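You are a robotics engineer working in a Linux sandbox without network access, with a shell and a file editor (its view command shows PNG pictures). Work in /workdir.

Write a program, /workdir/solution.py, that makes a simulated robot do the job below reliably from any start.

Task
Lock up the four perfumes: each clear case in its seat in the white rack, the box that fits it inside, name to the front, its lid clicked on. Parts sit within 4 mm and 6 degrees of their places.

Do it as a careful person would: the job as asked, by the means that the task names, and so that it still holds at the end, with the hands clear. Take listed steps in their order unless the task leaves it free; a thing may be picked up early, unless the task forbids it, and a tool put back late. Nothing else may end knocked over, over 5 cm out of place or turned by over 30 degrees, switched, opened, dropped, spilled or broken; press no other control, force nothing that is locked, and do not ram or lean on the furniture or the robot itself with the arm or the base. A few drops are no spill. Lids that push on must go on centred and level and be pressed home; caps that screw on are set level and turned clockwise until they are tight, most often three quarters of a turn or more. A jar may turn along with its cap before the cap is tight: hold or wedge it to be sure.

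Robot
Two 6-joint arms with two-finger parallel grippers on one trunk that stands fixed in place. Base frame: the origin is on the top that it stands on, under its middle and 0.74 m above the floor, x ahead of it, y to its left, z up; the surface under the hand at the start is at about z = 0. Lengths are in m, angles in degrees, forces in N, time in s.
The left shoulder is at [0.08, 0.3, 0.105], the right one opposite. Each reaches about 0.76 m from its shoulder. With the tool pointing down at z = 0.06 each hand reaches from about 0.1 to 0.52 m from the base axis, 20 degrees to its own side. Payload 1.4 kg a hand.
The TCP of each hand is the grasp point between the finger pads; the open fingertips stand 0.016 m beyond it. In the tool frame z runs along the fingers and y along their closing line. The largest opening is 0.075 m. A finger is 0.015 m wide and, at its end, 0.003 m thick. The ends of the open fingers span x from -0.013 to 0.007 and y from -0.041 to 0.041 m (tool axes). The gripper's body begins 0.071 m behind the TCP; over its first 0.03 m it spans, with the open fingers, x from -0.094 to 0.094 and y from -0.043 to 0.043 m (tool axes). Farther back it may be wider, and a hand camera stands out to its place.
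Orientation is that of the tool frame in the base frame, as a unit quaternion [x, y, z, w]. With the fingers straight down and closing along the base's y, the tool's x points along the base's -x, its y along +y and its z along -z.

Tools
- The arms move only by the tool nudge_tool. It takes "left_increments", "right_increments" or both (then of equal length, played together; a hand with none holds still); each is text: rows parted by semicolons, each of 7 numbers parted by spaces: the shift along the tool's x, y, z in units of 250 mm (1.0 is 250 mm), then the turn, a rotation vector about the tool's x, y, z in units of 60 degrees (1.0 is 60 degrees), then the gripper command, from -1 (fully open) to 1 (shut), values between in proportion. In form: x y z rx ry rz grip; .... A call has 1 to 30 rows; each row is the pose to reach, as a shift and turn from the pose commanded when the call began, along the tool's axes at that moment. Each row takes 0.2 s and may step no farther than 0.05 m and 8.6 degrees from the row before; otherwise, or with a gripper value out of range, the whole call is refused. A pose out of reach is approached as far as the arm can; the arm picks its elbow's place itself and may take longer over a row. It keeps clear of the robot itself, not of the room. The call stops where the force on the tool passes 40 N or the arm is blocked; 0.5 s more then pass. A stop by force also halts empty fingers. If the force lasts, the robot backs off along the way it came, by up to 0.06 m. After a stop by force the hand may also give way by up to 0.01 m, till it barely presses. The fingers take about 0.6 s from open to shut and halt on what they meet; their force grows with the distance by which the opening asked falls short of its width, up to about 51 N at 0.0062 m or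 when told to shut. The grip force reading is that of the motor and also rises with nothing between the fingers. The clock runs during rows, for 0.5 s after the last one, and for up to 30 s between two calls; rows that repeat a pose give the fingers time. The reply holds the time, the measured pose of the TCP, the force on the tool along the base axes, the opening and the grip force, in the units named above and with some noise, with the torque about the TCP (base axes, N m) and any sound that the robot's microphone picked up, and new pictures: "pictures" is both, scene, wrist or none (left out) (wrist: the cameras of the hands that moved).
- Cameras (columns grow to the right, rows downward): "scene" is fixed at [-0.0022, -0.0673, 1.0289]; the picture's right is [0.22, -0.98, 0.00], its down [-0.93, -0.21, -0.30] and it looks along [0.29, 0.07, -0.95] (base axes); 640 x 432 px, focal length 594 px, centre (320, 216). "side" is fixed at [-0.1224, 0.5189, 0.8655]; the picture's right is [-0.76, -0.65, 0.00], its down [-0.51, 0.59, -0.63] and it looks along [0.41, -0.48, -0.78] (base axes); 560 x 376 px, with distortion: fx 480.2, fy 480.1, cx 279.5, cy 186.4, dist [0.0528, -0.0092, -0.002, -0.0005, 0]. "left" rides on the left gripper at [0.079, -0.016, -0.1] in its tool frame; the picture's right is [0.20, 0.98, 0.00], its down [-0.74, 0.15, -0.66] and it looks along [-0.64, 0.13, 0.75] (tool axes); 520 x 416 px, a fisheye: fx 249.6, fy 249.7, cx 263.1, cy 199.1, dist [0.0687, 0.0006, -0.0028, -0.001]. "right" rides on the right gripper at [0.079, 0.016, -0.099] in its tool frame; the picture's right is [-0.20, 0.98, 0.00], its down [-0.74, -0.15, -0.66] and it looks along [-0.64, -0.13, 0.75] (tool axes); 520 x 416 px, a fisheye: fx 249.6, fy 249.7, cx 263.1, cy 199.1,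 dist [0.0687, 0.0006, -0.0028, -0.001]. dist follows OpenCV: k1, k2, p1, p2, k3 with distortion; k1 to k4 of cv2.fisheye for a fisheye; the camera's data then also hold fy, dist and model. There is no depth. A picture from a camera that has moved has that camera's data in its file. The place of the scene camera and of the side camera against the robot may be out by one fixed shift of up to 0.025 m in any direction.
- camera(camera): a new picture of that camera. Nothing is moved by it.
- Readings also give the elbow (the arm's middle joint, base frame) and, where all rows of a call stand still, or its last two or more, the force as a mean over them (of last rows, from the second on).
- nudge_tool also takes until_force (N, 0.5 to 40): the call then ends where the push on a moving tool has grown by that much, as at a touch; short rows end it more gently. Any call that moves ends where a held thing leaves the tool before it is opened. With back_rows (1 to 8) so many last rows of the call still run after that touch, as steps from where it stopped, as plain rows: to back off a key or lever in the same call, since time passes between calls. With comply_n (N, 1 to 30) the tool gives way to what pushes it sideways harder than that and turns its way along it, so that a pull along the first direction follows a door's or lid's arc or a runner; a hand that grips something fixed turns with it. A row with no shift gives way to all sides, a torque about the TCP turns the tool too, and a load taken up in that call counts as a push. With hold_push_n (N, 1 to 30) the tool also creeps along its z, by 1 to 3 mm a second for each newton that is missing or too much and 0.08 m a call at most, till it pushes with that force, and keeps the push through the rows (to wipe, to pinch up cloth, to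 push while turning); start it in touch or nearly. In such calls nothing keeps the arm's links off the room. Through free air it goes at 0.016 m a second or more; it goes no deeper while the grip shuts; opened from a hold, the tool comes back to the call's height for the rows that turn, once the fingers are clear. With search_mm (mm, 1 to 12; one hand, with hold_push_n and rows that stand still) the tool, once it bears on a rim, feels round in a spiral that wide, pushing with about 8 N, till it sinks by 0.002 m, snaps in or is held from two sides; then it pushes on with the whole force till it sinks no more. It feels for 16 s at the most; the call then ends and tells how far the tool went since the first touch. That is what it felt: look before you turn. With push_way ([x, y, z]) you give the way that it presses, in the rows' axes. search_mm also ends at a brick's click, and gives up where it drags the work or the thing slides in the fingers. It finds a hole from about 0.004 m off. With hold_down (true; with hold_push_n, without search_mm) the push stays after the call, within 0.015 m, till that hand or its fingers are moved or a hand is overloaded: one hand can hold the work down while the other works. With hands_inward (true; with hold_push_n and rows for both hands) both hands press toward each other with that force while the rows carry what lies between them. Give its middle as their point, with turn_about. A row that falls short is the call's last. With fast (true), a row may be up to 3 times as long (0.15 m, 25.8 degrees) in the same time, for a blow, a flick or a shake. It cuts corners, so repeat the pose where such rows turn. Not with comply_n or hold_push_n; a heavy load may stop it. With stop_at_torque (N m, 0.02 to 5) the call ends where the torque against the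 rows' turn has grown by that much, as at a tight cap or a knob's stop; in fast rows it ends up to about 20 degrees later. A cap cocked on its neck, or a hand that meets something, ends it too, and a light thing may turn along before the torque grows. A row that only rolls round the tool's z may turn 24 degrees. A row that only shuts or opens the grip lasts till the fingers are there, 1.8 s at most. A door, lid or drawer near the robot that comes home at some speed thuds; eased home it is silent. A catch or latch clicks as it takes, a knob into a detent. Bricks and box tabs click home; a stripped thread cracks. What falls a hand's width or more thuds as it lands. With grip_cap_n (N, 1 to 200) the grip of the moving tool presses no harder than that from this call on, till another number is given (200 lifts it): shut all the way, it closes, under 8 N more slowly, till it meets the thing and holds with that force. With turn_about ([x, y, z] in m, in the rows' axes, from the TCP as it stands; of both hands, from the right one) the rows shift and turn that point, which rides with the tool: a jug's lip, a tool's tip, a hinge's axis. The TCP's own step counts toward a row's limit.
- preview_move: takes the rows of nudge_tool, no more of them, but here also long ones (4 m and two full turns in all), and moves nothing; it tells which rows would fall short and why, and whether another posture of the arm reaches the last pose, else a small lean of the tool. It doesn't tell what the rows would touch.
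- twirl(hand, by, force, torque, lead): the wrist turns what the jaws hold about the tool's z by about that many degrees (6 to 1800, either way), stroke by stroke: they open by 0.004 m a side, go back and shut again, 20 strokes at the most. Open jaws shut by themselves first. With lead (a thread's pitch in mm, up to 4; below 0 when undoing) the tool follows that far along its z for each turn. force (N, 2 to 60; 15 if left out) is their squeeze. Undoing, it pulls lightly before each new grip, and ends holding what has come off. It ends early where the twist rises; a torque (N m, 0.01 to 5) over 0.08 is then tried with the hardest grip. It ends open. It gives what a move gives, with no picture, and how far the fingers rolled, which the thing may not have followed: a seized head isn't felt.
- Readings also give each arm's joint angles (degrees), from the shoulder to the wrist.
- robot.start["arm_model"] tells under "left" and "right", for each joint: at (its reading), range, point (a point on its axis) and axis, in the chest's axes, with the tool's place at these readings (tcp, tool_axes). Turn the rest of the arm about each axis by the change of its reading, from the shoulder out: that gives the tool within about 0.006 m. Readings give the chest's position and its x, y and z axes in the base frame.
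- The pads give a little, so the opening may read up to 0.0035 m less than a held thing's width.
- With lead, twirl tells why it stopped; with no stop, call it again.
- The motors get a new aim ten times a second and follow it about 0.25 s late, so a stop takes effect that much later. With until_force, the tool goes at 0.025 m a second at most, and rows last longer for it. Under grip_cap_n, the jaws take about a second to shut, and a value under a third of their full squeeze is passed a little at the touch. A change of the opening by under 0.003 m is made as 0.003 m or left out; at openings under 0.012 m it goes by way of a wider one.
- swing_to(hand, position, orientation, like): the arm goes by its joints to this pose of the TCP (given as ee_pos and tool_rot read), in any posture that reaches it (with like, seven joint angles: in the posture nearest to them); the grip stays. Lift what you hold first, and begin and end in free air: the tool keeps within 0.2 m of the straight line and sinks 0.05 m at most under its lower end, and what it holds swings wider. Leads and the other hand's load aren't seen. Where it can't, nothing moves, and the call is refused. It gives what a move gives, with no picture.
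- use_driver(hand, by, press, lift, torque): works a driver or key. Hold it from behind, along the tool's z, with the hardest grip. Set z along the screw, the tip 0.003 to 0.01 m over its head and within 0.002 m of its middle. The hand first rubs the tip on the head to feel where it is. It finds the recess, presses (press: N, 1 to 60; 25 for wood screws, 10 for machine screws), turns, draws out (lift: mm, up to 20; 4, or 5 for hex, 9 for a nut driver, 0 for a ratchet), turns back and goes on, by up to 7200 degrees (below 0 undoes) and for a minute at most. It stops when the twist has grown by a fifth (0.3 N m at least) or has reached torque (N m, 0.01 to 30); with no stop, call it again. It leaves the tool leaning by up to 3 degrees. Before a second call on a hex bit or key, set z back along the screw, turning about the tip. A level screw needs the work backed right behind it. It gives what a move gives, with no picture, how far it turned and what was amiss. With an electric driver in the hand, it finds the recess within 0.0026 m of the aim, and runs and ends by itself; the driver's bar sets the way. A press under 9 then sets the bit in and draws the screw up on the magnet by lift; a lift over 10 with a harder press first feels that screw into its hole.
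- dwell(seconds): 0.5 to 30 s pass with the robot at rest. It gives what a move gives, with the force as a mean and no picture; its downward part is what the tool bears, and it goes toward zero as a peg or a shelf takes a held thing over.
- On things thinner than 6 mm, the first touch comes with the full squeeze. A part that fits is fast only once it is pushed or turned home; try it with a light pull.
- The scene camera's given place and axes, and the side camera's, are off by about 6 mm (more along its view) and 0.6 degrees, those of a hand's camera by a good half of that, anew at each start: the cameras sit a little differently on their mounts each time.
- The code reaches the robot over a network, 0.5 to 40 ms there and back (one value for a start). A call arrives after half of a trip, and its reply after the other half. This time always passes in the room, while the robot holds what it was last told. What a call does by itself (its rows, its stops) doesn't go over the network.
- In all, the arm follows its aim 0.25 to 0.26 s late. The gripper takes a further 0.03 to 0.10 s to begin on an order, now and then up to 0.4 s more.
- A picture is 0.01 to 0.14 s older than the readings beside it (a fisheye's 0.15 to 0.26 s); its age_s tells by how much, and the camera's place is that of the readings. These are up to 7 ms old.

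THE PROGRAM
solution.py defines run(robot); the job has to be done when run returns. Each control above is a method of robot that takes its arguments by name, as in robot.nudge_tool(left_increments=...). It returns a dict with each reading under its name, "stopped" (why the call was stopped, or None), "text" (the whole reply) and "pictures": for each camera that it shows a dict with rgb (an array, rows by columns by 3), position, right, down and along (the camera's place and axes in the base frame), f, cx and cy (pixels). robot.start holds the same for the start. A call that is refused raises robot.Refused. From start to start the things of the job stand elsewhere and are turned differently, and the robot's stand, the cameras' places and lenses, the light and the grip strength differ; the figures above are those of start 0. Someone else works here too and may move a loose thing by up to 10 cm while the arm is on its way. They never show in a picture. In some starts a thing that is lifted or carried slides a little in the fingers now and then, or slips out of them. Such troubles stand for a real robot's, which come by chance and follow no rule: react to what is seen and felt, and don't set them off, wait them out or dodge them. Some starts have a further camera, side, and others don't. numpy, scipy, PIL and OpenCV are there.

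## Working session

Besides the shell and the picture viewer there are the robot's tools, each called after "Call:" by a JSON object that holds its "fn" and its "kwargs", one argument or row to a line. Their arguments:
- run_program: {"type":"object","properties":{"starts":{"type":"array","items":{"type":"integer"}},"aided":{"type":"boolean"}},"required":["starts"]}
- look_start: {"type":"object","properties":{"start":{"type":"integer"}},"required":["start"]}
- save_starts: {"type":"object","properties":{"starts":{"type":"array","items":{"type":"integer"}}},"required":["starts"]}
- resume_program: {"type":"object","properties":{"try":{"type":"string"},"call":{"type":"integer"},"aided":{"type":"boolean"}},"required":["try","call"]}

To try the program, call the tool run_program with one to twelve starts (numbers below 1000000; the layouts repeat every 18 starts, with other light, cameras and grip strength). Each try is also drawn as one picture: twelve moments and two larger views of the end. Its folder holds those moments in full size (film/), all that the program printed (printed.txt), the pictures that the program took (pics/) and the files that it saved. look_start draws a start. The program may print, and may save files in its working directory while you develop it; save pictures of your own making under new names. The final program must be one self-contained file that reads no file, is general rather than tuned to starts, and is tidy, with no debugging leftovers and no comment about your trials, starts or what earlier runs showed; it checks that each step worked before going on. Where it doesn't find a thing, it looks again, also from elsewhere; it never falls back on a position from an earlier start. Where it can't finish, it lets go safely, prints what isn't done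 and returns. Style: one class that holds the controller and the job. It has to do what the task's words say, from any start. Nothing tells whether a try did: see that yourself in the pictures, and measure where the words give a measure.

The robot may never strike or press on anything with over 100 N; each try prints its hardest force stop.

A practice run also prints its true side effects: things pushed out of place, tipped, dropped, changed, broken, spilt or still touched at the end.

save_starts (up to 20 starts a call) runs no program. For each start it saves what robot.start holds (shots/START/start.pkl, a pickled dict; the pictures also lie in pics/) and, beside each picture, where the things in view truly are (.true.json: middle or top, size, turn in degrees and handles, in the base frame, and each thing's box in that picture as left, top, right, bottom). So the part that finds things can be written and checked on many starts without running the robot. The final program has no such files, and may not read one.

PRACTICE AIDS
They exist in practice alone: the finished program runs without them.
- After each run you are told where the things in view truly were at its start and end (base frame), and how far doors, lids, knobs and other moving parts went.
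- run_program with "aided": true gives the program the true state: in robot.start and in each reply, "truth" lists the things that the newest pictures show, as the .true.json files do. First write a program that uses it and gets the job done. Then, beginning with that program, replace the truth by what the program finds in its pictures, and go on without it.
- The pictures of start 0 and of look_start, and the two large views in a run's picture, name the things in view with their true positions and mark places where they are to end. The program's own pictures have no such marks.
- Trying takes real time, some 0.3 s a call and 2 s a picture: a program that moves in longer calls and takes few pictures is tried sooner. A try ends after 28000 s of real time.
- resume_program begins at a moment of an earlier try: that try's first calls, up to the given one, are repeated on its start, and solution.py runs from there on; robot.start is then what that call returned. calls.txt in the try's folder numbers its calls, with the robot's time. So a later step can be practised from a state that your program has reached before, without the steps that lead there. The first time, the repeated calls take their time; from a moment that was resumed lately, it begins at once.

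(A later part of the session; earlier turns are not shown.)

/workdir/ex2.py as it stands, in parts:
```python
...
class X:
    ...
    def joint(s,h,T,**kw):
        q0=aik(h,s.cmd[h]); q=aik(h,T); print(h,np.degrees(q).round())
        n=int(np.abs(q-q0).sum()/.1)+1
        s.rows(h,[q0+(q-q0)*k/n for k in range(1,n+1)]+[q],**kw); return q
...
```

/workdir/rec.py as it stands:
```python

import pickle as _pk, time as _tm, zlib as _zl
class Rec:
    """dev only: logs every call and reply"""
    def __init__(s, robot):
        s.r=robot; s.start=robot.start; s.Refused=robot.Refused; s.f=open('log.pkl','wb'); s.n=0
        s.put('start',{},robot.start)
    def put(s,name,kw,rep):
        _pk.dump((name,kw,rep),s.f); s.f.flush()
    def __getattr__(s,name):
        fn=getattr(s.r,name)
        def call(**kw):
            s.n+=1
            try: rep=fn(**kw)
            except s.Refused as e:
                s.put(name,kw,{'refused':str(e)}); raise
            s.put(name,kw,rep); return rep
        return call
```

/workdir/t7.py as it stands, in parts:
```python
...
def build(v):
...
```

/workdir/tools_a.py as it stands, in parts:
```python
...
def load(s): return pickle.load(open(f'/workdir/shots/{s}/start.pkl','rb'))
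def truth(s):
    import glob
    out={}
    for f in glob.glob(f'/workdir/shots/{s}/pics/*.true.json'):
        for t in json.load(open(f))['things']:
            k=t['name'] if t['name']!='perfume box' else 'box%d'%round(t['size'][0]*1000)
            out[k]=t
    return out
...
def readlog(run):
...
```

```bash
mkdir -p /workdir/src; cd /workdir/src; cat > p0.py <<'E'
"""Lock up four perfumes: cases into the rack, boxes into the cases, lids clicked on.

The hand cameras do all the seeing. The edges of each thing are fitted in every picture, and one
Kalman filter holds the poses of the things together with the errors of both arms.
A thing's frame lies in the middle of its foot: x along its width, -y to its front, z up.
"""
from types import SimpleNamespace

import cv2
import numpy as np
from scipy.spatial.transform import Rotation

DEG = np.pi / 180
SIDE = {'left': 1, 'right': -1}

# The parts, from the tall set to the squat one.
SETS = ('tall', 'slim', 'broad', 'squat')
SIZES = {'case': [(0.045 + 0.012 * i, 0.043, 0.108 - 0.016 * i) for i in range(4)],
         'box': [(0.036 + 0.012 * i, 0.034, 0.118 - 0.016 * i) for i in range(4)],
         'lid': [(0.051 + 0.012 * i, 0.049, 0.029) for i in range(4)]}
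RACK_SIZE = (0.36, 0.08, 0.022)
LEAFLET_SIZE = (0.42, 0.193, 0.265)
SEATS = (-0.1423, -0.0653, 0.0235, 0.1241)
SEAT_FLOOR = 0.006
CASE_FLOOR = 0.003
LID_OVERLAP = 0.011

# The arms.
LINKS = ((0.02, 0, 0), (0, 0, 0.264), (0.245, 0, 0.06), (0.074, 0, 0), (0, 0, 0), (0.1663, 0, -0.044))
LOW = np.array([-75, -80, 20, -88, 2, -118]) * DEG
HIGH = np.array([110, 110, 172, 88, 178, 118]) * DEG
BAND = np.array([0.4, 1.2, 1.05, 1.45, 1.35, 0.85]) * DEG
PARK = np.array([0, -35, 100, 70, 90, 0]) * DEG
OPEN = 0.075


def shift(x, y, z):
    """Pure translations; the arguments may be arrays."""
    p = np.stack(np.broadcast_arrays(x, y, z), -1)
    T = np.tile(np.eye(4), p.shape[:-1] + (1, 1))
    T[..., :3, 3] = p
    return T


def turn(axis, angle):
    """Pure rotations about a coordinate axis; the angle may be an array."""
    T = np.tile(np.eye(4), np.shape(angle) + (1, 1))
    i, j = (axis + 1) % 3, (axis + 2) % 3
    T[..., i, i] = T[..., j, j] = np.cos(angle)
    T[..., j, i] = np.sin(angle)
    T[..., i, j] = -T[..., j, i]
    return T


def frame(rotation, position):
    T = np.eye(4)
    T[:3, :3], T[:3, 3] = rotation, position
    return T


def inv(T):
    out = np.array(T)
    out[..., :3, :3] = np.swapaxes(T[..., :3, :3], -1, -2)
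    out[..., :3, 3:] = -out[..., :3, :3] @ T[..., :3, 3:]
    return out


def apply(T, points):
    return points @ np.swapaxes(T[..., :3, :3], -1, -2) + T[..., None, :3, 3]


def from_twist(d):
    """The pose that has the translation d[:3] and the rotation vector d[3:]."""
    return frame(Rotation.from_rotvec(d[3:]).as_matrix(), d[:3])


def to_twist(T):
    return np.r_[T[:3, 3], Rotation.from_matrix(T[:3, :3]).as_rotvec()]


def adjoint(T):
    """Carries a small twist from the frame T into the frame in which T is given."""
    A = np.zeros((6, 6))
    A[:3, :3] = A[3:, 3:] = T[:3, :3]
    A[:3, 3:] = np.cross(T[:3, 3], T[:3, :3].T).T
    return A


def unit(v):
    return v / (np.linalg.norm(v, axis=-1, keepdims=True) + 1e-12)


def spread(position, degrees):
    """Six standard deviations from those of the position (m) and of the rotation (degrees)."""
    return np.r_[np.broadcast_to(position, 3), np.broadcast_to(degrees, 3) * DEG]


def chain(hand, q):
    """The frames of the six joints and of the tool, by the readings q."""
    s = SIDE[hand]
    angles = (q - np.array([0, 0, 90, 0, 90, 0]) * DEG) * [-s, 1, 1, 1, s, -s]
    T, frames = shift(0.06, 0.3 * s, 0.105), []
    for k, axis in enumerate((2, 1, 1, 1, 2, 0)):
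        frames.append(T @ turn(axis, angles[..., k]))
        T = frames[-1] @ shift(*LINKS[k])
    return frames + [T @ turn(1, np.pi / 2)]


def jacobian(hand, q):
    """The tool's twist, in its own axes, for a turn of each joint."""
    s = SIDE[hand]
    *joints, tool = chain(hand, q)
    return np.stack([sign * adjoint(inv(tool) @ T)[:, 3 + axis]
                     for T, axis, sign in zip(joints, (2, 1, 1, 1, 2, 0), (-s, 1, 1, 1, s, -s))], 1)


def joints_for(hand, T):
    """Inverse kinematics. Out of reach, the elbow comes out straight, which is past its limit."""
    s, x, y, z = SIDE[hand], T[..., :3, 0], T[..., :3, 1], T[..., :3, 2]
    wrist = T[..., :3, 3] - 0.1663 * z - 0.044 * x - [0.06, 0.3 * s, 0.105]
    azimuth = np.arctan2(wrist[..., 1], wrist[..., 0])
    c, n = np.cos(azimuth), np.sin(azimuth)
    pitch = np.arctan2(-z[..., 2], c * z[..., 0] + n * z[..., 1])
    yaw = np.arcsin(np.clip(c * z[..., 1] - n * z[..., 0], -1, 1))
    out = np.hypot(wrist[..., 0], wrist[..., 1]) - 0.02 - 0.074 * np.cos(pitch)
    up = wrist[..., 2] + 0.074 * np.sin(pitch)
    d, upper, fore = np.hypot(out, up), 0.264, np.hypot(0.245, 0.06)
    shoulder = np.arctan2(out, up) - np.arccos(np.clip((d * d + upper ** 2 - fore ** 2) / (2 * d * upper), -1, 1))
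    elbow = np.arccos(np.clip((d * d - upper ** 2 - fore ** 2) / (2 * fore * upper), -1, 1)) + np.arctan2(0.06, 0.245)
    top = np.stack([c * np.sin(pitch), n * np.sin(pitch), np.cos(pitch)], -1)
    roll = np.arctan2((y * top).sum(-1), -(x * top).sum(-1))
    return np.stack([-s * azimuth, shoulder, elbow, pitch - shoulder - elbow + np.pi / 2,
                     np.pi / 2 + s * yaw, -s * roll], -1)


def box_distance(points, T, size):
    """Signed distance of points from a block that stands on the origin of T."""
    half = np.asarray(size) / 2
    d = np.abs((points - T[:3, 3]) @ T[:3, :3] - [0, 0, half[2]]) - half
    return np.linalg.norm(np.maximum(d, 0), axis=-1) + np.minimum(d.max(-1), 0)


def box_points(size, counts):
    """A grid of points through a block, corners included."""
    axes = [np.linspace(-0.5, 0.5, n) * s for n, s in zip(counts, size)]
    return np.stack(np.meshgrid(*axes), -1).reshape(-1, 3) + [0, 0, size[2] / 2]
E
cat > ../t17.py <<'E'
exec(open('/workdir/src/p0.py').read())
from tools_a import *
np.set_printoptions(precision=3,suppress=True,linewidth=200)
q=np.random.default_rng(0).uniform([-1,-.5,.6,-1,.5,-2],[1,1,2,1,2.5,2],(5,6))
for h in SIDE:
    T=chain(h,q)[-1]; print(np.abs(joints_for(h,T)-q).max())
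    J=jacobian(h,q[0]); Jn=np.stack([to_twist(inv(T[0])@chain(h,q[0]+1e-6*e)[-1])/1e-6 for e in np.eye(6)],1); print(np.abs(J-Jn).max())
d=load(0)
for h in SIDE: print(chain(h,np.radians(d[h+'_joint angles'])[[0,1,3,4,5,6]])[-1], d[h+'_ee_pos'])
print([f[:3,3] for f in chain('left',PARK)],chain('left',PARK)[-1])
E
cd ..; python3 t17.py
```

```text
2.886579864025407e-15
2.881125780729299e-07
2.886579864025407e-15
2.881125780729299e-07
[[-1.    -0.007  0.003  0.399]
 [-0.007  1.    -0.017  0.293]
 [-0.003 -0.018 -1.     0.116]
 [ 0.     0.     0.     1.   ]] [0.3994, 0.2924, 0.1163]
[[-1.     0.009 -0.007  0.399]
 [ 0.009  1.     0.016 -0.293]
 [ 0.007  0.016 -1.     0.123]
 [ 0.     0.     0.     1.   ]] [0.3996, -0.2927, 0.1225]
[array([0.06 , 0.3  , 0.105]), array([0.08 , 0.3  , 0.105]), array([-0.071,  0.3  ,  0.321]), array([0.125, 0.3  , 0.479]), array([0.178, 0.3  , 0.427]), array([0.178, 0.3  , 0.427]), array([0.264, 0.3  , 0.278])] [[-0.707  0.     0.707  0.264]
 [ 0.     1.     0.     0.3  ]
 [-0.707  0.    -0.707  0.278]
 [ 0.     0.     0.     1.   ]]
```

```bash
cd /workdir/src; cat > p1.py <<'E'


class Trouble(Exception):
    """A step did not work and has to be begun anew."""


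class PerfumeLocker:
    STRAY = spread(0.0008, 0.2)

    def __init__(self, robot):
        self.robot = robot
        self.reply = robot.start
        self.random = np.random.default_rng(0)
        self.arms, self.things = {}, {}
        self.mean, self.slot, self.cov = {}, {}, np.zeros((0, 0))
        for hand in SIDE:
            tool = self.tool_reading(hand)
            q = joints_for(hand, tool)
            self.arms[hand] = SimpleNamespace(
                q=q, aim=q.copy(), side=np.zeros(6), opening=OPEN, grip=-1.0, held=None,
                camera=inv(tool) @ self.camera_reading(robot.start['pictures'][hand]))
            self.add_state((hand, 'zero'), np.zeros(6), np.full(6, 2 * DEG))
            self.add_state((hand, 'play'), np.array([0.15, 0, 0, 0.25, 0.25, 0.25]) * DEG, np.full(6, 0.1 * DEG))
            self.add_state((hand, 'base'), np.eye(4), spread(0.01, 0.8))
            self.add_state((hand, 'mount'), np.eye(4), spread(0.004, 1.5))
            self.add_state((hand, 'stray'), np.eye(4), self.STRAY)
        self.add_thing('rack', 'rack', None, RACK_SIZE)
        self.add_thing('leaflet', 'leaflet', None, LEAFLET_SIZE)
        for kind, sizes in SIZES.items():
            for index, size in enumerate(sizes):
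                self.add_thing(f'{SETS[index]} {kind}', kind, index, size)

    def add_thing(self, name, kind, index, size):
        self.things[name] = SimpleNamespace(name=name, kind=kind, index=index, size=np.array(size),
                                            parent=None, found=False, done=False)
        self.add_state(name, np.eye(4), np.zeros(6))

    def tool_reading(self, hand):
        return frame(Rotation.from_quat(self.reply[hand + '_tool_rot']).as_matrix(), self.reply[hand + '_ee_pos'])

    @staticmethod
    def camera_reading(picture):
        axes = np.array([picture['right'], picture['down'], picture['along']]).T
        return frame(Rotation.from_matrix(axes).as_matrix(), picture['position'])

    # ------------------------------------------------------------------ the filter

    def add_state(self, key, value, sigma):
        n = len(self.cov)
        self.mean[key], self.slot[key] = value, slice(n, n + 6)
        self.cov = np.pad(self.cov, (0, 6))
        self.loosen(key, sigma)

    def loosen(self, key, sigma):
        self.cov[self.slot[key], self.slot[key]] += np.diag(np.square(sigma))

    def scale_error(self, key, factor):
        self.cov[self.slot[key]] *= factor
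        self.cov[:, self.slot[key]] *= factor

    def hand_pose(self, hand, q):
        """Where the tool truly is at the readings q."""
        m = self.mean
        true = q + m[hand, 'zero'] - m[hand, 'play'] * self.arms[hand].side
        return m[hand, 'base'] @ chain(hand, true)[-1] @ m[hand, 'mount'] @ m[hand, 'stray']

    def hand_joints(self, hand, pose, side=0):
        """The readings at which the tool truly has this pose, with the gears' play on this side."""
        m = self.mean
        true = joints_for(hand, inv(m[hand, 'base']) @ pose @ inv(m[hand, 'mount'] @ m[hand, 'stray']))
        return true - m[hand, 'zero'] + m[hand, 'play'] * side

    def pose(self, name):
        if name is None:
            return np.eye(4)
        if name in SIDE:
            return self.hand_pose(name, self.arms[name].q)
        return self.pose(self.things[name].parent) @ self.mean[name]

    def sensitivity(self, name):
        """How the pose of a hand or thing, in its own axes, depends on the filter's errors."""
        J = np.zeros((6, len(self.cov)))
        if name in SIDE:
            arm, stray = self.arms[name], self.mean[name, 'stray']
            joints = adjoint(inv(self.mean[name, 'mount'] @ stray)) @ jacobian(name, arm.q + self.mean[name, 'zero'])
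            J[:, self.slot[name, 'base']] = adjoint(inv(self.pose(name)) @ self.mean[name, 'base'])
            J[:, self.slot[name, 'zero']] = joints
            J[:, self.slot[name, 'play']] = -joints * arm.side
            J[:, self.slot[name, 'mount']] = adjoint(inv(stray))
            J[:, self.slot[name, 'stray']] = np.eye(6)
        elif name is not None:
            J = adjoint(inv(self.mean[name])) @ self.sensitivity(self.things[name].parent)
            J[:, self.slot[name]] += np.eye(6)
        return J

    def relative(self, base, name):
        """The pose of one thing in the frame of another, and its sensitivity."""
        T = inv(self.pose(base)) @ self.pose(name)
        return T, self.sensitivity(name) - adjoint(inv(T)) @ self.sensitivity(base)

    def correct(self, J, residual):
        """Takes in measurements that have been scaled to unit noise."""
        gain = np.linalg.solve(J @ self.cov @ J.T + np.eye(len(J)), J @ self.cov).T
        keep = np.eye(len(self.cov)) - gain @ J
        self.cov = keep @ self.cov @ keep.T + gain @ gain.T
        step = gain @ residual
        for key, value in self.mean.items():
            d = step[self.slot[key]]
            self.mean[key] = value + d if value.ndim == 1 else value @ from_twist(d)

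    def constrain(self, name, pose, sigma):
        """Takes in that a thing has this pose in its parent's frame."""
        J = np.zeros((6, len(self.cov)))
        J[:, self.slot[name]] = np.diag(1 / sigma)
        self.correct(J, to_twist(inv(self.mean[name]) @ pose) / sigma)

    def attach(self, name, parent):
        """From now on the thing rides on this hand or thing (None is the table)."""
        F = np.eye(len(self.cov))
        pose, F[self.slot[name]] = self.relative(parent, name)
        self.mean[name], self.things[name].parent = pose, parent
        self.cov = F @ self.cov @ F.T

    def reset(self, name, parent, pose, sigma):
        """Forgets what was known of a thing and begins with this guess."""
        self.mean[name], self.things[name].parent, self.things[name].found = pose, parent, True
        self.scale_error(name, 0)
        self.loosen(name, sigma)

    def arm_moved(self, hand, path):
        """Follows the gears' play along a path of readings and lets the stray error drift."""
        arm, key, travel = self.arms[hand], (hand, 'stray'), 0
        start = arm.q
        for q in path:
            arm.side = np.clip(arm.side + (q - arm.q) / (0.3 * DEG), -1, 1)
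            travel += np.abs(q - arm.q).max()
            arm.q = q
        keep = np.exp(-np.abs(arm.q - start).max() / 0.4 - min(travel, 0.03))
        self.mean[key] = from_twist(keep * to_twist(self.mean[key]))
        self.scale_error(key, keep)
        self.loosen(key, self.STRAY * np.sqrt(1 - keep ** 2))
E
cat > p3.py <<'E'

    # ------------------------------------------------------------------ planning

    @staticmethod
    def hand_points(opening):
        """Points on the hand with the radius to keep round each, in tool axes."""
        points = [(0.079, 0, -0.1, 0.024), (0.04, 0, -0.125, 0.012), (0, 0, -0.125, 0.012),
                  (-0.044, 0, -0.125, 0.036), (-0.044, 0, -0.165, 0.04)]
        for s in (-1, 1):
            for z, back, thick in ((0.016, -0.007, 0.003), (0, -0.014, 0.007), (-0.016, -0.024, 0.012),
                                   (-0.033, -0.035, 0.017), (-0.052, -0.048, 0.023), (-0.071, -0.09, 0.023)):
                points += [(x, s * (opening / 2 + y), z, 0) for x in (0.007, back) for y in (0, thick)]
            points += [(x, s * 0.032, -0.085, 0.014) for x in (-0.082, -0.056, -0.03, -0.005)]
        points += [(x, 0, -0.085, 0.014) for x in (-0.082, -0.044, -0.005)]
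        return np.array(points)

    def arm_points(self, hand, q):
        """Points along the arm's links with their radii."""
        frames = chain(hand, q + self.mean[hand, 'zero'])
        local = ((1, [(0, 0, 0.09), (0, 0, 0.18), (0, 0, 0.264)], 0.05),
                 (2, [(0.07, 0, 0.06), (0.13, 0, 0.06), (0.19, 0, 0.06), (0.245, 0, 0.06)], 0.042),
                 (3, [(0.074, 0, 0), (0.074, 0, 0.04)], 0.042))
        points = np.concatenate([apply(self.mean[hand, 'base'] @ frames[k], np.array(p)) for k, p, _ in local], -2)
        return points, np.concatenate([np.full(len(p), radius) for _, p, radius in local])

    def obstacles(self, hand, ignore=()):
        """Blocks (pose, size) that the hand must not touch."""
        blocks = [(shift(0, 0, -1), (4, 4, 1)), (shift(0, 0, 0), (0.12, 0.12, 0.08)), (shift(0, 0, 0), (0.06, 0.06, 1))]
        other = 'left' if hand == 'right' else 'right'
        blocks += [(shift(0.05, 0.3 * s, 0), (0.1, 0.2, 0.015)) for s in (-1, 1)]
        blocks += [(shift(0.06, 0.3 * s, 0), (0.11, 0.1, 0.15)) for s in (-1, 1)]
        points, radii = self.arm_points(other, self.arms[other].q)
        blocks += [(shift(*(p - [0, 0, r])), (2 * r,) * 3) for p, r in zip(points, radii)]
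        blocks.append((self.pose(other) @ shift(0.005, 0, -0.2), (0.2, 0.13, 0.22)))
        rack = self.pose('rack')[:3, 3] if self.things['rack'].found else np.array([0.33, 0.09, 0])
        blocks.append((shift(0.4, rack[1] - 1.02, 0), (2, 1, 1)))
        blocks.append((shift(1.19, 0, 0), (1, 3, 1)))
        blocks.append((shift(0.4, self.clutter + 0.5, 0), (2, 1, 0.11)))
        blocks.append((shift(0.96, self.clutter + 0.5, 0), (1, 1, 0.28)))
        for t in self.things.values():
            if t.found and t.name not in ignore and t.parent != hand:
                if t.kind == 'leaflet':
                    blocks += [(self.pose(t.name) @ shift(0, s * t.size[1] / 2, 0) @ turn(0, s * 20 * DEG)
                                @ shift(0, -s * 0.015, 0), (t.size[0], 0.03, 0.282)) for s in (-1, 1)]
                else:
                    blocks.append((self.pose(t.name), t.size))
        return blocks

    def clearance(self, hand, poses, opening, blocks, held=None):
        """For each tool pose, the least gap between the arm and the blocks.

        held gives the points of a thing in the hand, in tool axes.
        """
        local = self.hand_points(opening)
        if held is not None:
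            local = np.vstack([local, np.pad(held, ((0, 0), (0, 1)))])
        links, link_radii = self.arm_points(hand, self.hand_joints(hand, poses))
        gap = np.full(poses.shape[:-2], 0.05)
        for points, radii in ((apply(poses, local[:, :3]), local[:, 3]), (links[..., 2:, :], link_radii[2:])):
            flat = points.reshape(-1, 3)
            middle, reach = (flat.max(0) + flat.min(0)) / 2, np.linalg.norm(np.ptp(flat, axis=0)) / 2
            for T, size in blocks:
                if box_distance(middle, T, size) < reach + 0.1:
                    gap = np.minimum(gap, (box_distance(points, T, size) - radii).min(-1))
        return gap

    def held_points(self, hand):
        name = self.arms[hand].held
        return None if name is None else apply(self.mean[name], box_points(self.things[name].size, (4, 3, 5)))

    @staticmethod
    def strain(q):
        """A cost for postures near the joints' limits; infinite where there is no room left."""
        room = np.minimum(q - LOW, HIGH - q) / DEG - [2, 2, 2, 3.5, 12, 3.5]
        cost = (np.clip(1 - room / [10, 10, 25, 6, 30, 8], 0, None) ** 2).sum(-1) * 2
        return np.where(room.min(-1) < 0, np.inf, cost + 0.05 * ((q - PARK)[..., 4:] ** 2).sum(-1))

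    def grasps(self, thing):
        """All ways to hold a thing: the tool's poses in its frame, and what marks each of them."""
        sink, axes, rows = {'case': 0.008, 'box': 0.004, 'lid': 0.005}[thing.kind], np.eye(3), []
        for closing in np.flatnonzero(thing.size < 0.0725):
            for face in (a for a in range(3) if a != closing):
                for out in (axes[face], -axes[face]):
                    point = [0, 0, thing.size[2] / 2] + out * (thing.size[face] / 2 - sink)
                    for y in (axes[closing], -axes[closing]):
                        square = frame(np.c_[np.cross(y, -out), y, -out], point)
                        rows += [(square, tilt * DEG, thing.size[closing], out[2] > 0) for tilt in range(-50, 61, 5)]
        square, tilt, width, top = (np.array(column) for column in zip(*rows))
        pose = square @ turn(1, -tilt)
        body = self.hand_points(OPEN)
        body = body[body[:, 3] > 0]
        free = (box_distance(apply(pose, body[:, :3]), np.eye(4), thing.size) - body[:, 3]).min(-1) > 0.008
        cost = 3 * (width > 0.066) + 2 * (width > 0.07) + 0.3 * (width > 0.05)
        return [SimpleNamespace(square=square[k], pose=pose[k], tilt=tilt[k], width=width[k], top=top[k], cost=cost[k])
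                for k in np.flatnonzero(free)]

    @staticmethod
    def stations(poses, rise):
        """For tool poses at a thing: these, the poses drawn back from it, and those lifted with it."""
        return np.stack([poses, poses @ shift(0, 0, -0.045), shift(0, 0, rise) @ poses])

    def reach_cost(self, hand, poses, rise):
        stations = self.stations(poses, rise)
        return self.strain(self.hand_joints(hand, stations)).max(0) + np.where(poses[..., 2, 2] > -0.3, np.inf, 0)

    def station_cost(self, hand, poses, widths, rise, blocks):
        """The cost of taking or leaving a thing with each of these tool poses."""
        cost = self.reach_cost(hand, poses, rise)
        for width in set(widths):
            k = np.flatnonzero(np.isfinite(cost) & (widths == width))
            if len(k):
                stations = self.stations(poses[k], rise)
                gap = self.clearance(hand, stations, min(width + 0.012, OPEN), blocks).min(0)
                body = self.clearance(hand, stations @ shift(0, 0, 0), 0.02, blocks[1:]).min(0)
                cost[k] += np.where(gap < 0.002, np.inf, 3 * np.clip(1 - gap / 0.012, 0, 1) ** 2
                                    + 2 * np.clip(1 - body / 0.02, 0, 1) ** 2)
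        return cost

    def goal(self, thing):
        """What a thing goes into or onto, its pose there, and how far it travels once it has entered."""
        case = f'{SETS[thing.index]} case'
        height = self.things[case].size[2]
        if thing.kind == 'case':
            return 'rack', shift(SEATS[thing.index], 0, SEAT_FLOOR), RACK_SIZE[2] - SEAT_FLOOR
        if thing.kind == 'box':
            return case, shift(0, 0, CASE_FLOOR), height - CASE_FLOOR
        return case, shift(0, 0, height - LID_OVERLAP), self.things[f'{SETS[thing.index]} box'].size[2] + CASE_FLOOR - height + LID_OVERLAP

    def goal_options(self, hand, thing, grasps):
        """For each grasp, the cost of putting the thing in its place, and the half turn to do it with."""
        parent, pose, depth = self.goal(thing)
        held, widths = np.array([g.pose for g in grasps]), np.array([g.width for g in grasps])
        top, tilt = np.array([g.top for g in grasps]), np.array([g.tilt for g in grasps])
        own = [f'{SETS[thing.index]} {kind}' for kind in SIZES]
        blocks = self.obstacles(hand, own)
        foot = apply(inv(held), np.zeros((1, 3)))[:, 0, 0] + 0.02 * np.cos(tilt)
        sight = 1.5 * np.clip((foot - 0.07) / 0.015, 0, None) ** 2 + 0.5 * ((tilt - 20 * DEG) / (20 * DEG)) ** 2
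        costs = np.full((2, len(grasps)), np.inf)
        for half in (0,) if thing.kind == 'box' else (0, 1):
            target = self.pose(parent) @ pose @ turn(2, half * np.pi)
            costs[half, top] = self.station_cost(hand, target @ held[top], widths[top], depth + 0.02, blocks)
        return costs.min(0) + sight, costs.argmin(0)

    def pick_options(self, hand, thing, grasps):
        """For each grasp, the cost of picking the thing up where it is, and the tool's pose for that."""
        leans = np.array([0, 6, -6, 12, -12, 18, -18]) * DEG
        tilt, widths = np.array([g.tilt for g in grasps]), np.array([g.width for g in grasps])
        poses = self.pose(thing.name) @ np.array([g.square for g in grasps]) @ turn(0, leans)[:, None] @ turn(1, -tilt)
        blocks, costs = self.obstacles(hand, [thing.name]), np.full(poses.shape[:2], np.inf)
        for k, lean in enumerate(leans):
            left = (costs.min(0) > 2) & (widths + 0.1 * abs(lean) < OPEN)
            costs[k, left] = self.station_cost(hand, poses[k, left], widths[left], 0.03, blocks) + abs(lean) / (4 * DEG)
        cost = costs.min(0) + np.array([g.cost for g in grasps]) + 0.2 * ((tilt - 15 * DEG) / (25 * DEG)) ** 2
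        return cost, poses[costs.argmin(0), np.arange(len(grasps))]

    def free_spots(self, thing, blocks):
        """Places on the table with room for the thing to stand."""
        x, y = np.meshgrid(np.arange(0.12, 0.5, 0.03), np.arange(-0.39, 0.42, 0.03))
        spots = np.c_[x.ravel(), y.ravel(), np.full(x.size, 0.01)]
        room = np.min([box_distance(spots, T, size) for T, size in blocks[1:]], 0) - np.hypot(*thing.size[:2]) / 2
        return spots[room > 0.02, :2], room[room > 0.02]

    def plan(self, thing):
        """The next pick and place for a thing: to its goal, or to a spot where it can be gripped anew."""
        grasps = self.grasps(thing)
        picks = {hand: self.pick_options(hand, thing, grasps) for hand in SIDE}
        goals = {hand: self.goal_options(hand, thing, grasps) for hand in SIDE}

        def option(hand, k, cost, spot=None):
            return SimpleNamespace(hand=hand, grasp=grasps[k], pick=picks[hand][1][k], half=goals[hand][1][k],
                                   cost=cost, spot=spot)

        totals = {hand: picks[hand][0] + goals[hand][0] for hand in SIDE}
        best = min((option(hand, total.argmin(), total.min()) for hand, total in totals.items()), key=lambda o: o.cost)
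        regrip = 2.5
        if best.cost < regrip + 1:
            return best
        held, widths = np.array([g.pose for g in grasps]), np.array([g.width for g in grasps])
        blocks = {hand: self.obstacles(hand, [thing.name]) for hand in SIDE}
        spots, room = self.free_spots(thing, [b for b in blocks['left'] if b[0][2, 3] < 0.05])
        k = self.random.integers(len(spots), size=500)
        stands = shift(spots[k, 0], spots[k, 1], 0) @ turn(2, self.random.uniform(-np.pi, np.pi, len(k)))
        base = regrip + np.clip(1 - room[k] / 0.06, 0, 1)
        extra = np.array([g.cost + 0.2 * ((g.tilt - 15 * DEG) / (25 * DEG)) ** 2 for g in grasps])
        legs = [{hand: picks[hand][0] for hand in SIDE}, {hand: goals[hand][0] + extra for hand in SIDE}]
        legs = [{hand: (np.argsort(c)[:30], c) for hand, c in leg.items() if np.isfinite(c).any()} for leg in legs]
        if not all(legs):
            return best
        bound = base + sum(np.min([(self.reach_cost(hand, stands[:, None] @ held[k], 0.03) + c[k]).min(1)
                                   for hand, (k, c) in leg.items()], 0) for leg in legs)
        for s in np.argsort(bound)[:25]:
            if bound[s] >= best.cost:
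                break
            first, second = (min((cost, hand, j) for hand, (k, c) in leg.items() for j, cost in
                                 zip(k, self.station_cost(hand, stands[s] @ held[k], widths[k], 0.03, blocks[hand]) + c[k]))
                             for leg in legs)
            if base[s] + first[0] + second[0] < best.cost:
                best = option(first[1], first[2], base[s] + first[0] + second[0], stands[s])
        return best

    def route(self, hand, end, ignore=()):
        """A free path in the joints from where the arm is to the readings end."""
        arm = self.arms[hand]
        start, blocks, held = arm.q, self.obstacles(hand, ignore), self.held_points(hand)
        ends = self.hand_pose(hand, np.array([start, end]))
        end_gaps = self.clearance(hand, ends, arm.opening, blocks, held)

        def lack(path):
            q = np.vstack([np.linspace(a, b, int(np.abs(b - a).max() / 0.05) + 2) for a, b in zip(path, path[1:])])
            poses = self.hand_pose(hand, q)
            away = np.linalg.norm(poses[:, None, :3, 3] - ends[:, :3, 3], axis=-1)
            wanted = np.minimum((end_gaps - 0.002 + 0.2 * away).min(1), 0.02)
            return (wanted - self.clearance(hand, poses, arm.opening, blocks, held)).max()

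        def raised(q, share):
            return q + share * (PARK - q) * [0, 1, 1, 1, 0.5, 0]

        paths = [np.array([start, end])]
        for a, b in ((0.12, 0.12), (0.3, 0.12), (0.12, 0.3), (0.3, 0.3), (0.5, 0.5), (0.8, 0.8)):
            paths.append(np.array([start, raised(start, a), raised(end, b), end]))
        for _ in range(60):
            vias = [raised(q, self.random.uniform(0.05, 0.8)) + self.random.normal(0, 0.12, 6) for q in (start, end)]
            paths.append(np.array([start, *np.clip(vias, LOW + 0.07, HIGH - 0.07), end]))
        lacks = []
        for path in paths:
            lacks.append(lack(path))
            if lacks[-1] <= 0:
                return path
        if min(lacks) > 0.008:
            raise Trouble('no free path')
        return paths[np.argmin(lacks)]
E
cat > p4.py <<'E'

    # ------------------------------------------------------------------ moving

    def send(self, hand, aims, **options):
        """Plays aims for the joints, a row for each, with more rows where a step is too long."""
        arm, rows = self.arms[hand], []
        for a, b in zip([arm.aim, *aims], aims):
            step = to_twist(inv(chain(hand, a)[-1]) @ chain(hand, b)[-1])
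            count = int(max(np.linalg.norm(step[:3]) / 0.04, np.linalg.norm(step[3:]) / (7 * DEG))) + 1
            rows += list(np.linspace(a, b, count + 1)[1:])
        for k in range(0, len(rows), 30):
            steps = inv(chain(hand, arm.aim)[-1]) @ chain(hand, np.array(rows[k:k + 30]))[-1]
            text = ';'.join(' '.join(f'{v:.6f}' for v in (*(to_twist(T) / spread(0.25, 60)), arm.grip)) for T in steps)
            self.reply = self.robot.nudge_tool(**{hand + '_increments': text}, **options)
            arm.aim = rows[k:k + 30][-1]
            if self.reply['stopped']:
                return False
        return True

    def follow(self, hand, path, pace=0.035, **options):
        """Moves along a path of readings. Each joint's aim leads by what its friction holds back."""
        arm, aims = self.arms[hand], []
        lead = arm.aim - arm.q
        for a, b in zip([arm.q, *path], path):
            if np.abs(b - a).max() > 1e-9:
                lead = np.where(np.abs(b - a) > 0.05 * DEG, np.sign(b - a) * BAND, lead)
                aims += list(np.linspace(a, b, int(np.abs(b - a).max() / (pace * 3.5)) + 2)[1:] + lead)
        done = self.send(hand, np.clip(aims + aims[-1:], LOW, HIGH), **options)
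        self.arm_moved(hand, [*(path[:-1] if done else []), joints_for(hand, self.tool_reading(hand))])
        return done

    def set_opening(self, hand, opening, **options):
        arm = self.arms[hand]
        arm.opening, arm.grip = opening, 1 - 2 * opening / OPEN
        self.send(hand, [arm.aim] * 2, **options)
        self.arm_moved(hand, [joints_for(hand, self.tool_reading(hand))])
E
cat > ../build.py <<'E'
import sys
parts=sys.argv[1].split(','); out=sys.argv[2] if len(sys.argv)>2 else '/workdir/solution.py'
open(out,'w').write(''.join(open(f'/workdir/src/{p}.py').read() for p in parts))
E
cp ../rec.py rec.py
cat > ../tp.py <<'E'
import sys,time
exec(''.join(open(f'/workdir/src/{p}.py').read() for p in ('p0','p1','p3','p4')))
from tools_a import *
np.set_printoptions(precision=3,suppress=True,linewidth=200)
def tname(k):
    if k=='perfume rack': return 'rack'
    if k=='perfume rack leaflet': return 'leaflet'
    if k.startswith('box') and k[3:].isdigit(): return SETS[(int(k[3:])-36)//12]+' box'
    if k.endswith('security case'): return k.split()[0]+' case'
    if k.endswith('case lid'): return k.split()[0]+' lid'
def layout(s):
    T={}
    for x in [x for x in list(range(22))+[23,36,39,54]+list(range(1000,1012)) if x%18==s%18]: T.update(truth(x))
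    return {tname(k):shift(t['centre'][0],t['centre'][1],0)@turn(2,t['yaw']*DEG) for k,t in T.items() if tname(k)}
def make(s):
    P=PerfumeLocker(SimpleNamespace(start=load(s))); L=layout(s)
    L.setdefault('leaflet',shift(L['rack'][0,3]+.2,L['rack'][1,3]+.03,0)@turn(2,-np.pi/2))
    for k,T in L.items(): P.reset(k,None,T,np.zeros(6))
    for h in SIDE: P.arms[h].q=PARK.copy()
    P.clutter=max(T[1,3] for k,T in L.items() if 'case' in k)+.08
    return P
if __name__=='__main__':
  for s in map(int,sys.argv[1:]):
    P=make(s); print('start',s,[k for k,t in P.things.items() if not t.found])
    for kind,order in (('case',(3,2,1,0)),('box',(0,1,2,3)),('lid',(0,1,2,3))):
        for i in order:
            t=P.things[f'{SETS[i]} {kind}']; par,pose,depth=P.goal(t); out=''
            for it in range(3):
                if not t.found: break
                t0=time.time(); o=P.plan(t); g=o.grasp; h=o.hand; a=P.arms[h]
                out+=' | %s c%.1f w%d t%d %s %.1fs'%(h,o.cost,g.width*1000,round(g.tilt/DEG),'' if o.spot is None else o.spot[:2,3].round(2),time.time()-t0)
                if not np.isfinite(o.cost): break
                try:
                    t0=time.time(); a.opening=min(OPEN,g.width+.02)
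                    n1=len(P.route(h,P.hand_joints(h,o.pick@shift(0,0,-.045))))
                    a.q=P.hand_joints(h,shift(0,0,.03)@o.pick); a.held=t.name; old=P.mean[t.name]; P.reset(t.name,h,inv(g.pose),np.zeros(6)); a.opening=g.width
                    tg=shift(0,0,.03)@o.spot if o.spot is not None else shift(0,0,depth+.02)@P.pose(par)@pose@turn(2,o.half*np.pi)
                    n2=len(P.route(h,P.hand_joints(h,tg@g.pose))); out+=' r%d%d %.1fs'%(n1,n2,time.time()-t0)
                except Trouble as e: out+=' NOROUTE'
                a.held=None; a.q=PARK.copy()
                if o.spot is None: break
                P.reset(t.name,None,o.spot,np.zeros(6))
            P.reset(t.name,par,pose,np.zeros(6)); print('  %-10s'%t.name,out)
E
cd ..; python3 tp.py 0 1 4
```

```text
start 0 []
  squat case  | left c0.3 w43 t20  0.2s r24 0.0s
  broad case  | left c0.3 w43 t10  0.2s r24 0.1s
  slim case   | left c0.2 w43 t20  0.2s r24 0.0s
  tall case   | left c0.0 w45 t20  0.1s r22 0.0s
  tall box    | right c3.2 w36 t20 [0.24 0.06] 0.3s r24 0.1s | left c0.4 w36 t25  0.4s r24 0.0s
  slim box    | right c3.3 w48 t5 [ 0.24 -0.12] 0.3s r24 0.1s | left c0.1 w48 t25  0.3s r24 0.0s
  broad box   | right c0.1 w34 t25  0.2s r24 0.0s
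  squat box   | right c0.1 w34 t20  0.1s r24 0.0s
  tall lid    | left c1.0 w51 t15  0.4s r24 0.0s
  slim lid    | right c1.0 w49 t35  0.4s r24 0.0s
  broad lid   | right c0.7 w49 t20  0.2s r22 0.0s
  squat lid   | right c1.7 w49 t5  0.2s r24 0.1s
start 1 []
  squat case  | left c4.3 w43 t0 [0.27 0.12] 0.3s r22 0.0s | right c0.9 w43 t10  0.2s r24 0.0s
  broad case  | left c2.8 w43 t10 [0.27 0.15] 0.4s r22 0.0s | right c0.2 w43 t25  0.3s r24 0.1s
  slim case   | left c0.1 w43 t20  0.2s r24 0.0s
  tall case   | left c0.1 w45 t15  0.2s r22 0.0s
  tall box    | right c4.1 w36 t30 [0.3  0.15] 0.3s r24 0.2s | left c1.5 w36 t35  0.3s r24 0.0s
  slim box    | right c1.5 w48 t40  0.1s r24 0.0s
  broad box   | right c0.4 w60 t25  0.2s r24 0.0s
  squat box   | right c0.4 w34 t30  0.1s r24 0.0s
  tall lid    | left c0.9 w49 t30  0.4s r44 0.0s
  slim lid    | right c0.9 w49 t30  0.4s r24 0.0s
  broad lid   | right c2.8 w49 t15  0.2s r44 0.0s
  squat lid   | right c0.7 w49 t15  0.2s r24 0.1s
start 4 []
  squat case  | left c0.6 w43 t35  0.2s r44 0.2s
  broad case  | left c0.2 w43 t20  0.2s r24 0.1s
  slim case   | left c0.3 w56 t20  0.2s r24 0.0s
  tall case   | left c0.0 w45 t20  0.3s r24 0.0s
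  tall box    | right c3.3 w36 t20 [ 0.27 -0.15] 0.3s r24 0.0s | left c0.7 w36 t30  0.3s r24 0.0s
  slim box    | right c2.8 w48 t10 [ 0.21 -0.15] 0.3s r24 0.1s | left c0.2 w48 t30  0.3s r24 0.0s
  broad box   | right c0.4 w60 t25  0.2s r24 0.0s
  squat box   | right c2.9 w34 t20 [ 0.39 -0.33] 0.2s r22 0.0s | right c0.2 w34 t20  0.2s r24 0.0s
  tall lid    | left c1.0 w51 t15  0.5s r24 0.0s
  slim lid    | left c0.8 w49 t20  0.4s r44 0.1s
  broad lid   | right c0.7 w49 t20  0.2s r24 0.0s
  squat lid   | right c0.8 w49 t25  0.2s r44 0.1s
```

```bash
cd /workdir; python3 tp.py 2 3 5 6 7 8 9 10 11 12 13 14 15 16 17 > plan.txt; grep -E "start|inf|NOROUTE|c[5-9]\.|c[1-9][0-9]\.|\|.*\|.*\|" plan.txt; grep -c "\|.*\|" plan.txt
```

```text
start 2 []
start 3 []
start 5 []
start 6 []
start 7 []
start 8 []
start 9 []
start 10 []
start 11 []
start 12 []
start 13 []
start 14 []
start 15 []
start 16 []
start 17 []
  broad case  | left c5.2 w69 t25  0.2s r44 0.2s
195
```

```bash
cd /workdir; cat > t18.py <<'E'
from tp import *
def project(p,c):
    r=np.hypot(c[...,0],c[...,1])+1e-12; t=np.arctan2(r,c[...,2]); k=p['dist']; t2=t*t
    s=t*(1+t2*(k[0]+t2*(k[1]+t2*(k[2]+t2*k[3]))))/r
    return np.stack([p['f']*c[...,0]*s+p['cx'],p['fy']*c[...,1]*s+p['cy']],-1)
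P=make(4); p=P.robot.start['pictures']['left']; M=P.arms['left'].camera
def seen(q,X):
    C=chain('left',q)[-1]@M; c=apply(inv(C),X); u=project(p,c); x,y=u[...,0],u[...,1]
    ok=(c[...,2]>0)&(y>8)&(x>8)&(x<512)&(np.hypot(x-263,y-199)<270)&((y<160)|((y<290)&(x>205)&(x<305))|((y<330)&((x<80)|(x>430))))
    return ok,C
rng=np.random.default_rng(0)
q=rng.uniform([-25,-50,35,-20,30,-110],[75,40,140,82,150,110],(120000,6))*DEG
T=chain('left',q)[-1]; k=(T[:,2,3]>.17)&(T[:,2,3]<.4)&(T[:,2,2]<-.2); q=q[k]; T=T[k]
H=apply(T,P.hand_points(OPEN)[:,:3]); ok=(H[...,2]>.165).all(1)&((H[...,0]<.41)|(H[...,2]>.33)).all(1)&(H[...,1]<.40).all(1)&(H[...,1]>-.05).all(1)&(np.hypot(H[...,0],H[...,1])>.1).all(1)
q=q[ok]; print(len(q))
def grid(x0,x1,y0,y1,z): 
    return np.stack(np.meshgrid(np.linspace(x0,x1,6),np.linspace(y0,y1,6),z),-1).reshape(-1,3)
def best(name,X,cam,w=8):
    ok,C=seen(q,X); sc=ok.mean(1)-w*((C[:,:3,3]-cam)**2).sum(1)-.01*((q-PARK)**2).sum(1); i=np.argsort(-sc)[:2]
    for j in i: print(name,np.round(q[j]/DEG).astype(int).tolist(),ok[j].mean().round(2),C[j,:3,3],chain('left',q[j])[-1][:3,3])
best('near',grid(.12,.42,.1,.5,[0,.1]),[.2,.3,.36])
best('far',grid(.33,.62,.1,.5,[0,.1]),[.42,.33,.38])
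best('obl',grid(.25,.6,.1,.5,[0,.1]),[.12,.3,.26])
best('mid',grid(.08,.45,-.15,.25,[0]),[.22,.1,.34])
best('rack',grid(.28,.55,-.25,.27,[0]),[.22,.05,.28])
best('sidew',grid(.15,.55,.17,.5,[0,.1]),[.3,.05,.28])
best('sidew2',grid(.15,.55,-.1,.35,[0,.1]),[.3,.4,.30])
E
python3 t18.py
```

```text
8130
near [-22, -41, 109, 76, 70, 84] 0.64 [0.213 0.211 0.378] [0.258 0.273 0.274]
near [38, -33, 116, 69, 130, -96] 0.61 [0.246 0.33  0.378] [0.302 0.289 0.269]
far [28, -18, 97, 59, 120, -106] 0.74 [0.323 0.32  0.424] [0.386 0.265 0.324]
far [38, -15, 94, 70, 129, -94] 0.75 [0.302 0.286 0.425] [0.362 0.241 0.319]
obl [32, -42, 111, 77, 117, 21] 0.93 [0.089 0.252 0.253] [0.216 0.272 0.234]
obl [0, -39, 102, 79, 94, -7] 0.9 [0.093 0.305 0.289] [0.219 0.318 0.262]
mid [8, -25, 114, 68, 51, 85] 0.83 [0.213 0.139 0.37 ] [0.257 0.133 0.248]
mid [4, -29, 107, 71, 59, 101] 0.83 [0.24  0.153 0.404] [0.279 0.164 0.281]
rack [48, -5, 83, 77, 92, 18] 0.94 [0.143 0.129 0.301] [0.247 0.079 0.243]
rack [62, -17, 98, 71, 114, 33] 1.0 [0.097 0.127 0.263] [0.218 0.096 0.228]
sidew [26, -25, 101, 76, 109, 85] 0.79 [0.216 0.116 0.308] [0.287 0.204 0.243]
sidew [42, -10, 98, 75, 126, 102] 0.71 [0.257 0.05  0.259] [0.321 0.153 0.215]
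sidew2 [-9, -6, 85, 82, 60, -61] 0.72 [0.261 0.387 0.275] [0.344 0.294 0.239]
sidew2 [6, -29, 101, 76, 66, -53] 0.74 [0.19  0.341 0.278] [0.267 0.24  0.252]
```

```bash
cd /workdir; df -h . | tail -1; ls runs/004_start4/pics | head -12; ls runs/004_start4/pics | wc -l; du -sh runs/004_start4/pics; head -8 runs/004_start4/calls.txt | cut -c1-200; python3 -c "
from tools_a import *
import glob
L=readlog(4); p=L[4][2]['pictures']['left']['rgb']
for f in sorted(glob.glob('runs/004_start4/pics/*left.png'))[:3]: print(f,np.abs(cv2.imread(f)[...,::-1].astype(int)-p).max())
print({k:v for k,v in L[4][2].items() if k not in('pictures','truth')})
"
```

```text
/dev/vda        252G  1.8G   80G   3% /
000_left.json
000_left.png
000_right.json
000_right.png
000_scene.json
000_scene.png
000_side.json
000_side.png
005_left.json
005_left.png
007_left.json
007_left.png
168
23M	runs/004_start4/pics
1 1.8 s nudge_tool
2 3.5 s nudge_tool
3 7.2 s nudge_tool
4 7.2 s camera
5 10.5 s nudge_tool
6 10.6 s camera
7 14.5 s nudge_tool
8 14.5 s camera
runs/004_start4/pics/000_left.png 214
runs/004_start4/pics/005_left.png 0
runs/004_start4/pics/007_left.png 192
{'stopped': None, 'text': 'taken', 'taken': ''}
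```

```bash
cd /workdir; sed -i 's/^PARK = .*/PARK = np.array([0, -39, 102, 78, 90, 0]) * DEG\nSURVEY = np.array([[0, -39, 102, 78, 90, 0], [28, -18, 97, 62, 120, -100], [62, -17, 98, 71, 114, 33],\n                   [26, -25, 101, 76, 109, 85], [8, -25, 114, 68, 51, 85], [-22, -41, 109, 76, 70, 84]]) * DEG/' src/p0.py
cat > src/dev.py <<'E'

def tname(t):
    k=t['name']
    if k=='perfume rack': return 'rack'
    if k=='perfume rack leaflet': return 'leaflet'
    if k=='perfume box':
        return 'box?'
    if k.endswith('security case'): return k.split()[0]+' case'
    if k.endswith('case lid'): return k.split()[0]+' lid'
def tmap(L):
    out={}
    for t in L:
        n=tname(t)
        if n=='box?': n=SETS[int(np.argmin([np.abs(np.sort(s)-np.sort(t['size'])).sum() for s in SIZES['box']]))]+' box'
        if n: out[n]=t
    return out
def tpose(t): return shift(t['centre'][0],t['centre'][1],t['foot_top_z'][0])@turn(2,t['yaw']*DEG)
E
cat > src/ex3.py <<'E'

def run(robot):
    robot=Rec(robot); P=PerfumeLocker(robot); TR=tmap(robot.start['truth']); P.clutter=.55
    def pic(h):
        r=robot.camera(camera=h); TR.update(tmap(r['truth']))
    for h in SIDE:
        T=P.pose(h); up=joints_for(h,shift(-.01,0,.06)@T@turn(1,-10*DEG))
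        P.follow(h,[up,PARK])
    for h in SIDE:
        for q in SURVEY:
            P.follow(h,[q]); pic(h)
        P.follow(h,[PARK])
    for k,t in TR.items(): P.reset(k,None,tpose(t),np.zeros(6))
    P.clutter=max(t['centre'][1] for k,t in TR.items() if 'case' in k)+.08
    print(sorted(TR), TR.get('leaflet'))
    for n in ('tall case','squat case','broad box','slim lid'):
        o=P.plan(P.things[n]); h=o.hand
        try:
            P.follow(h,P.route(h,P.hand_joints(h,shift(0,0,.02)@o.pick@shift(0,0,-.05)))[1:]); pic(h)
            P.follow(h,P.route(h,PARK)[1:])
        except Trouble as e: print(e)
E
python3 build.py rec,p0,p1,p3,p4,dev,ex3
```

```text
(no output)
```

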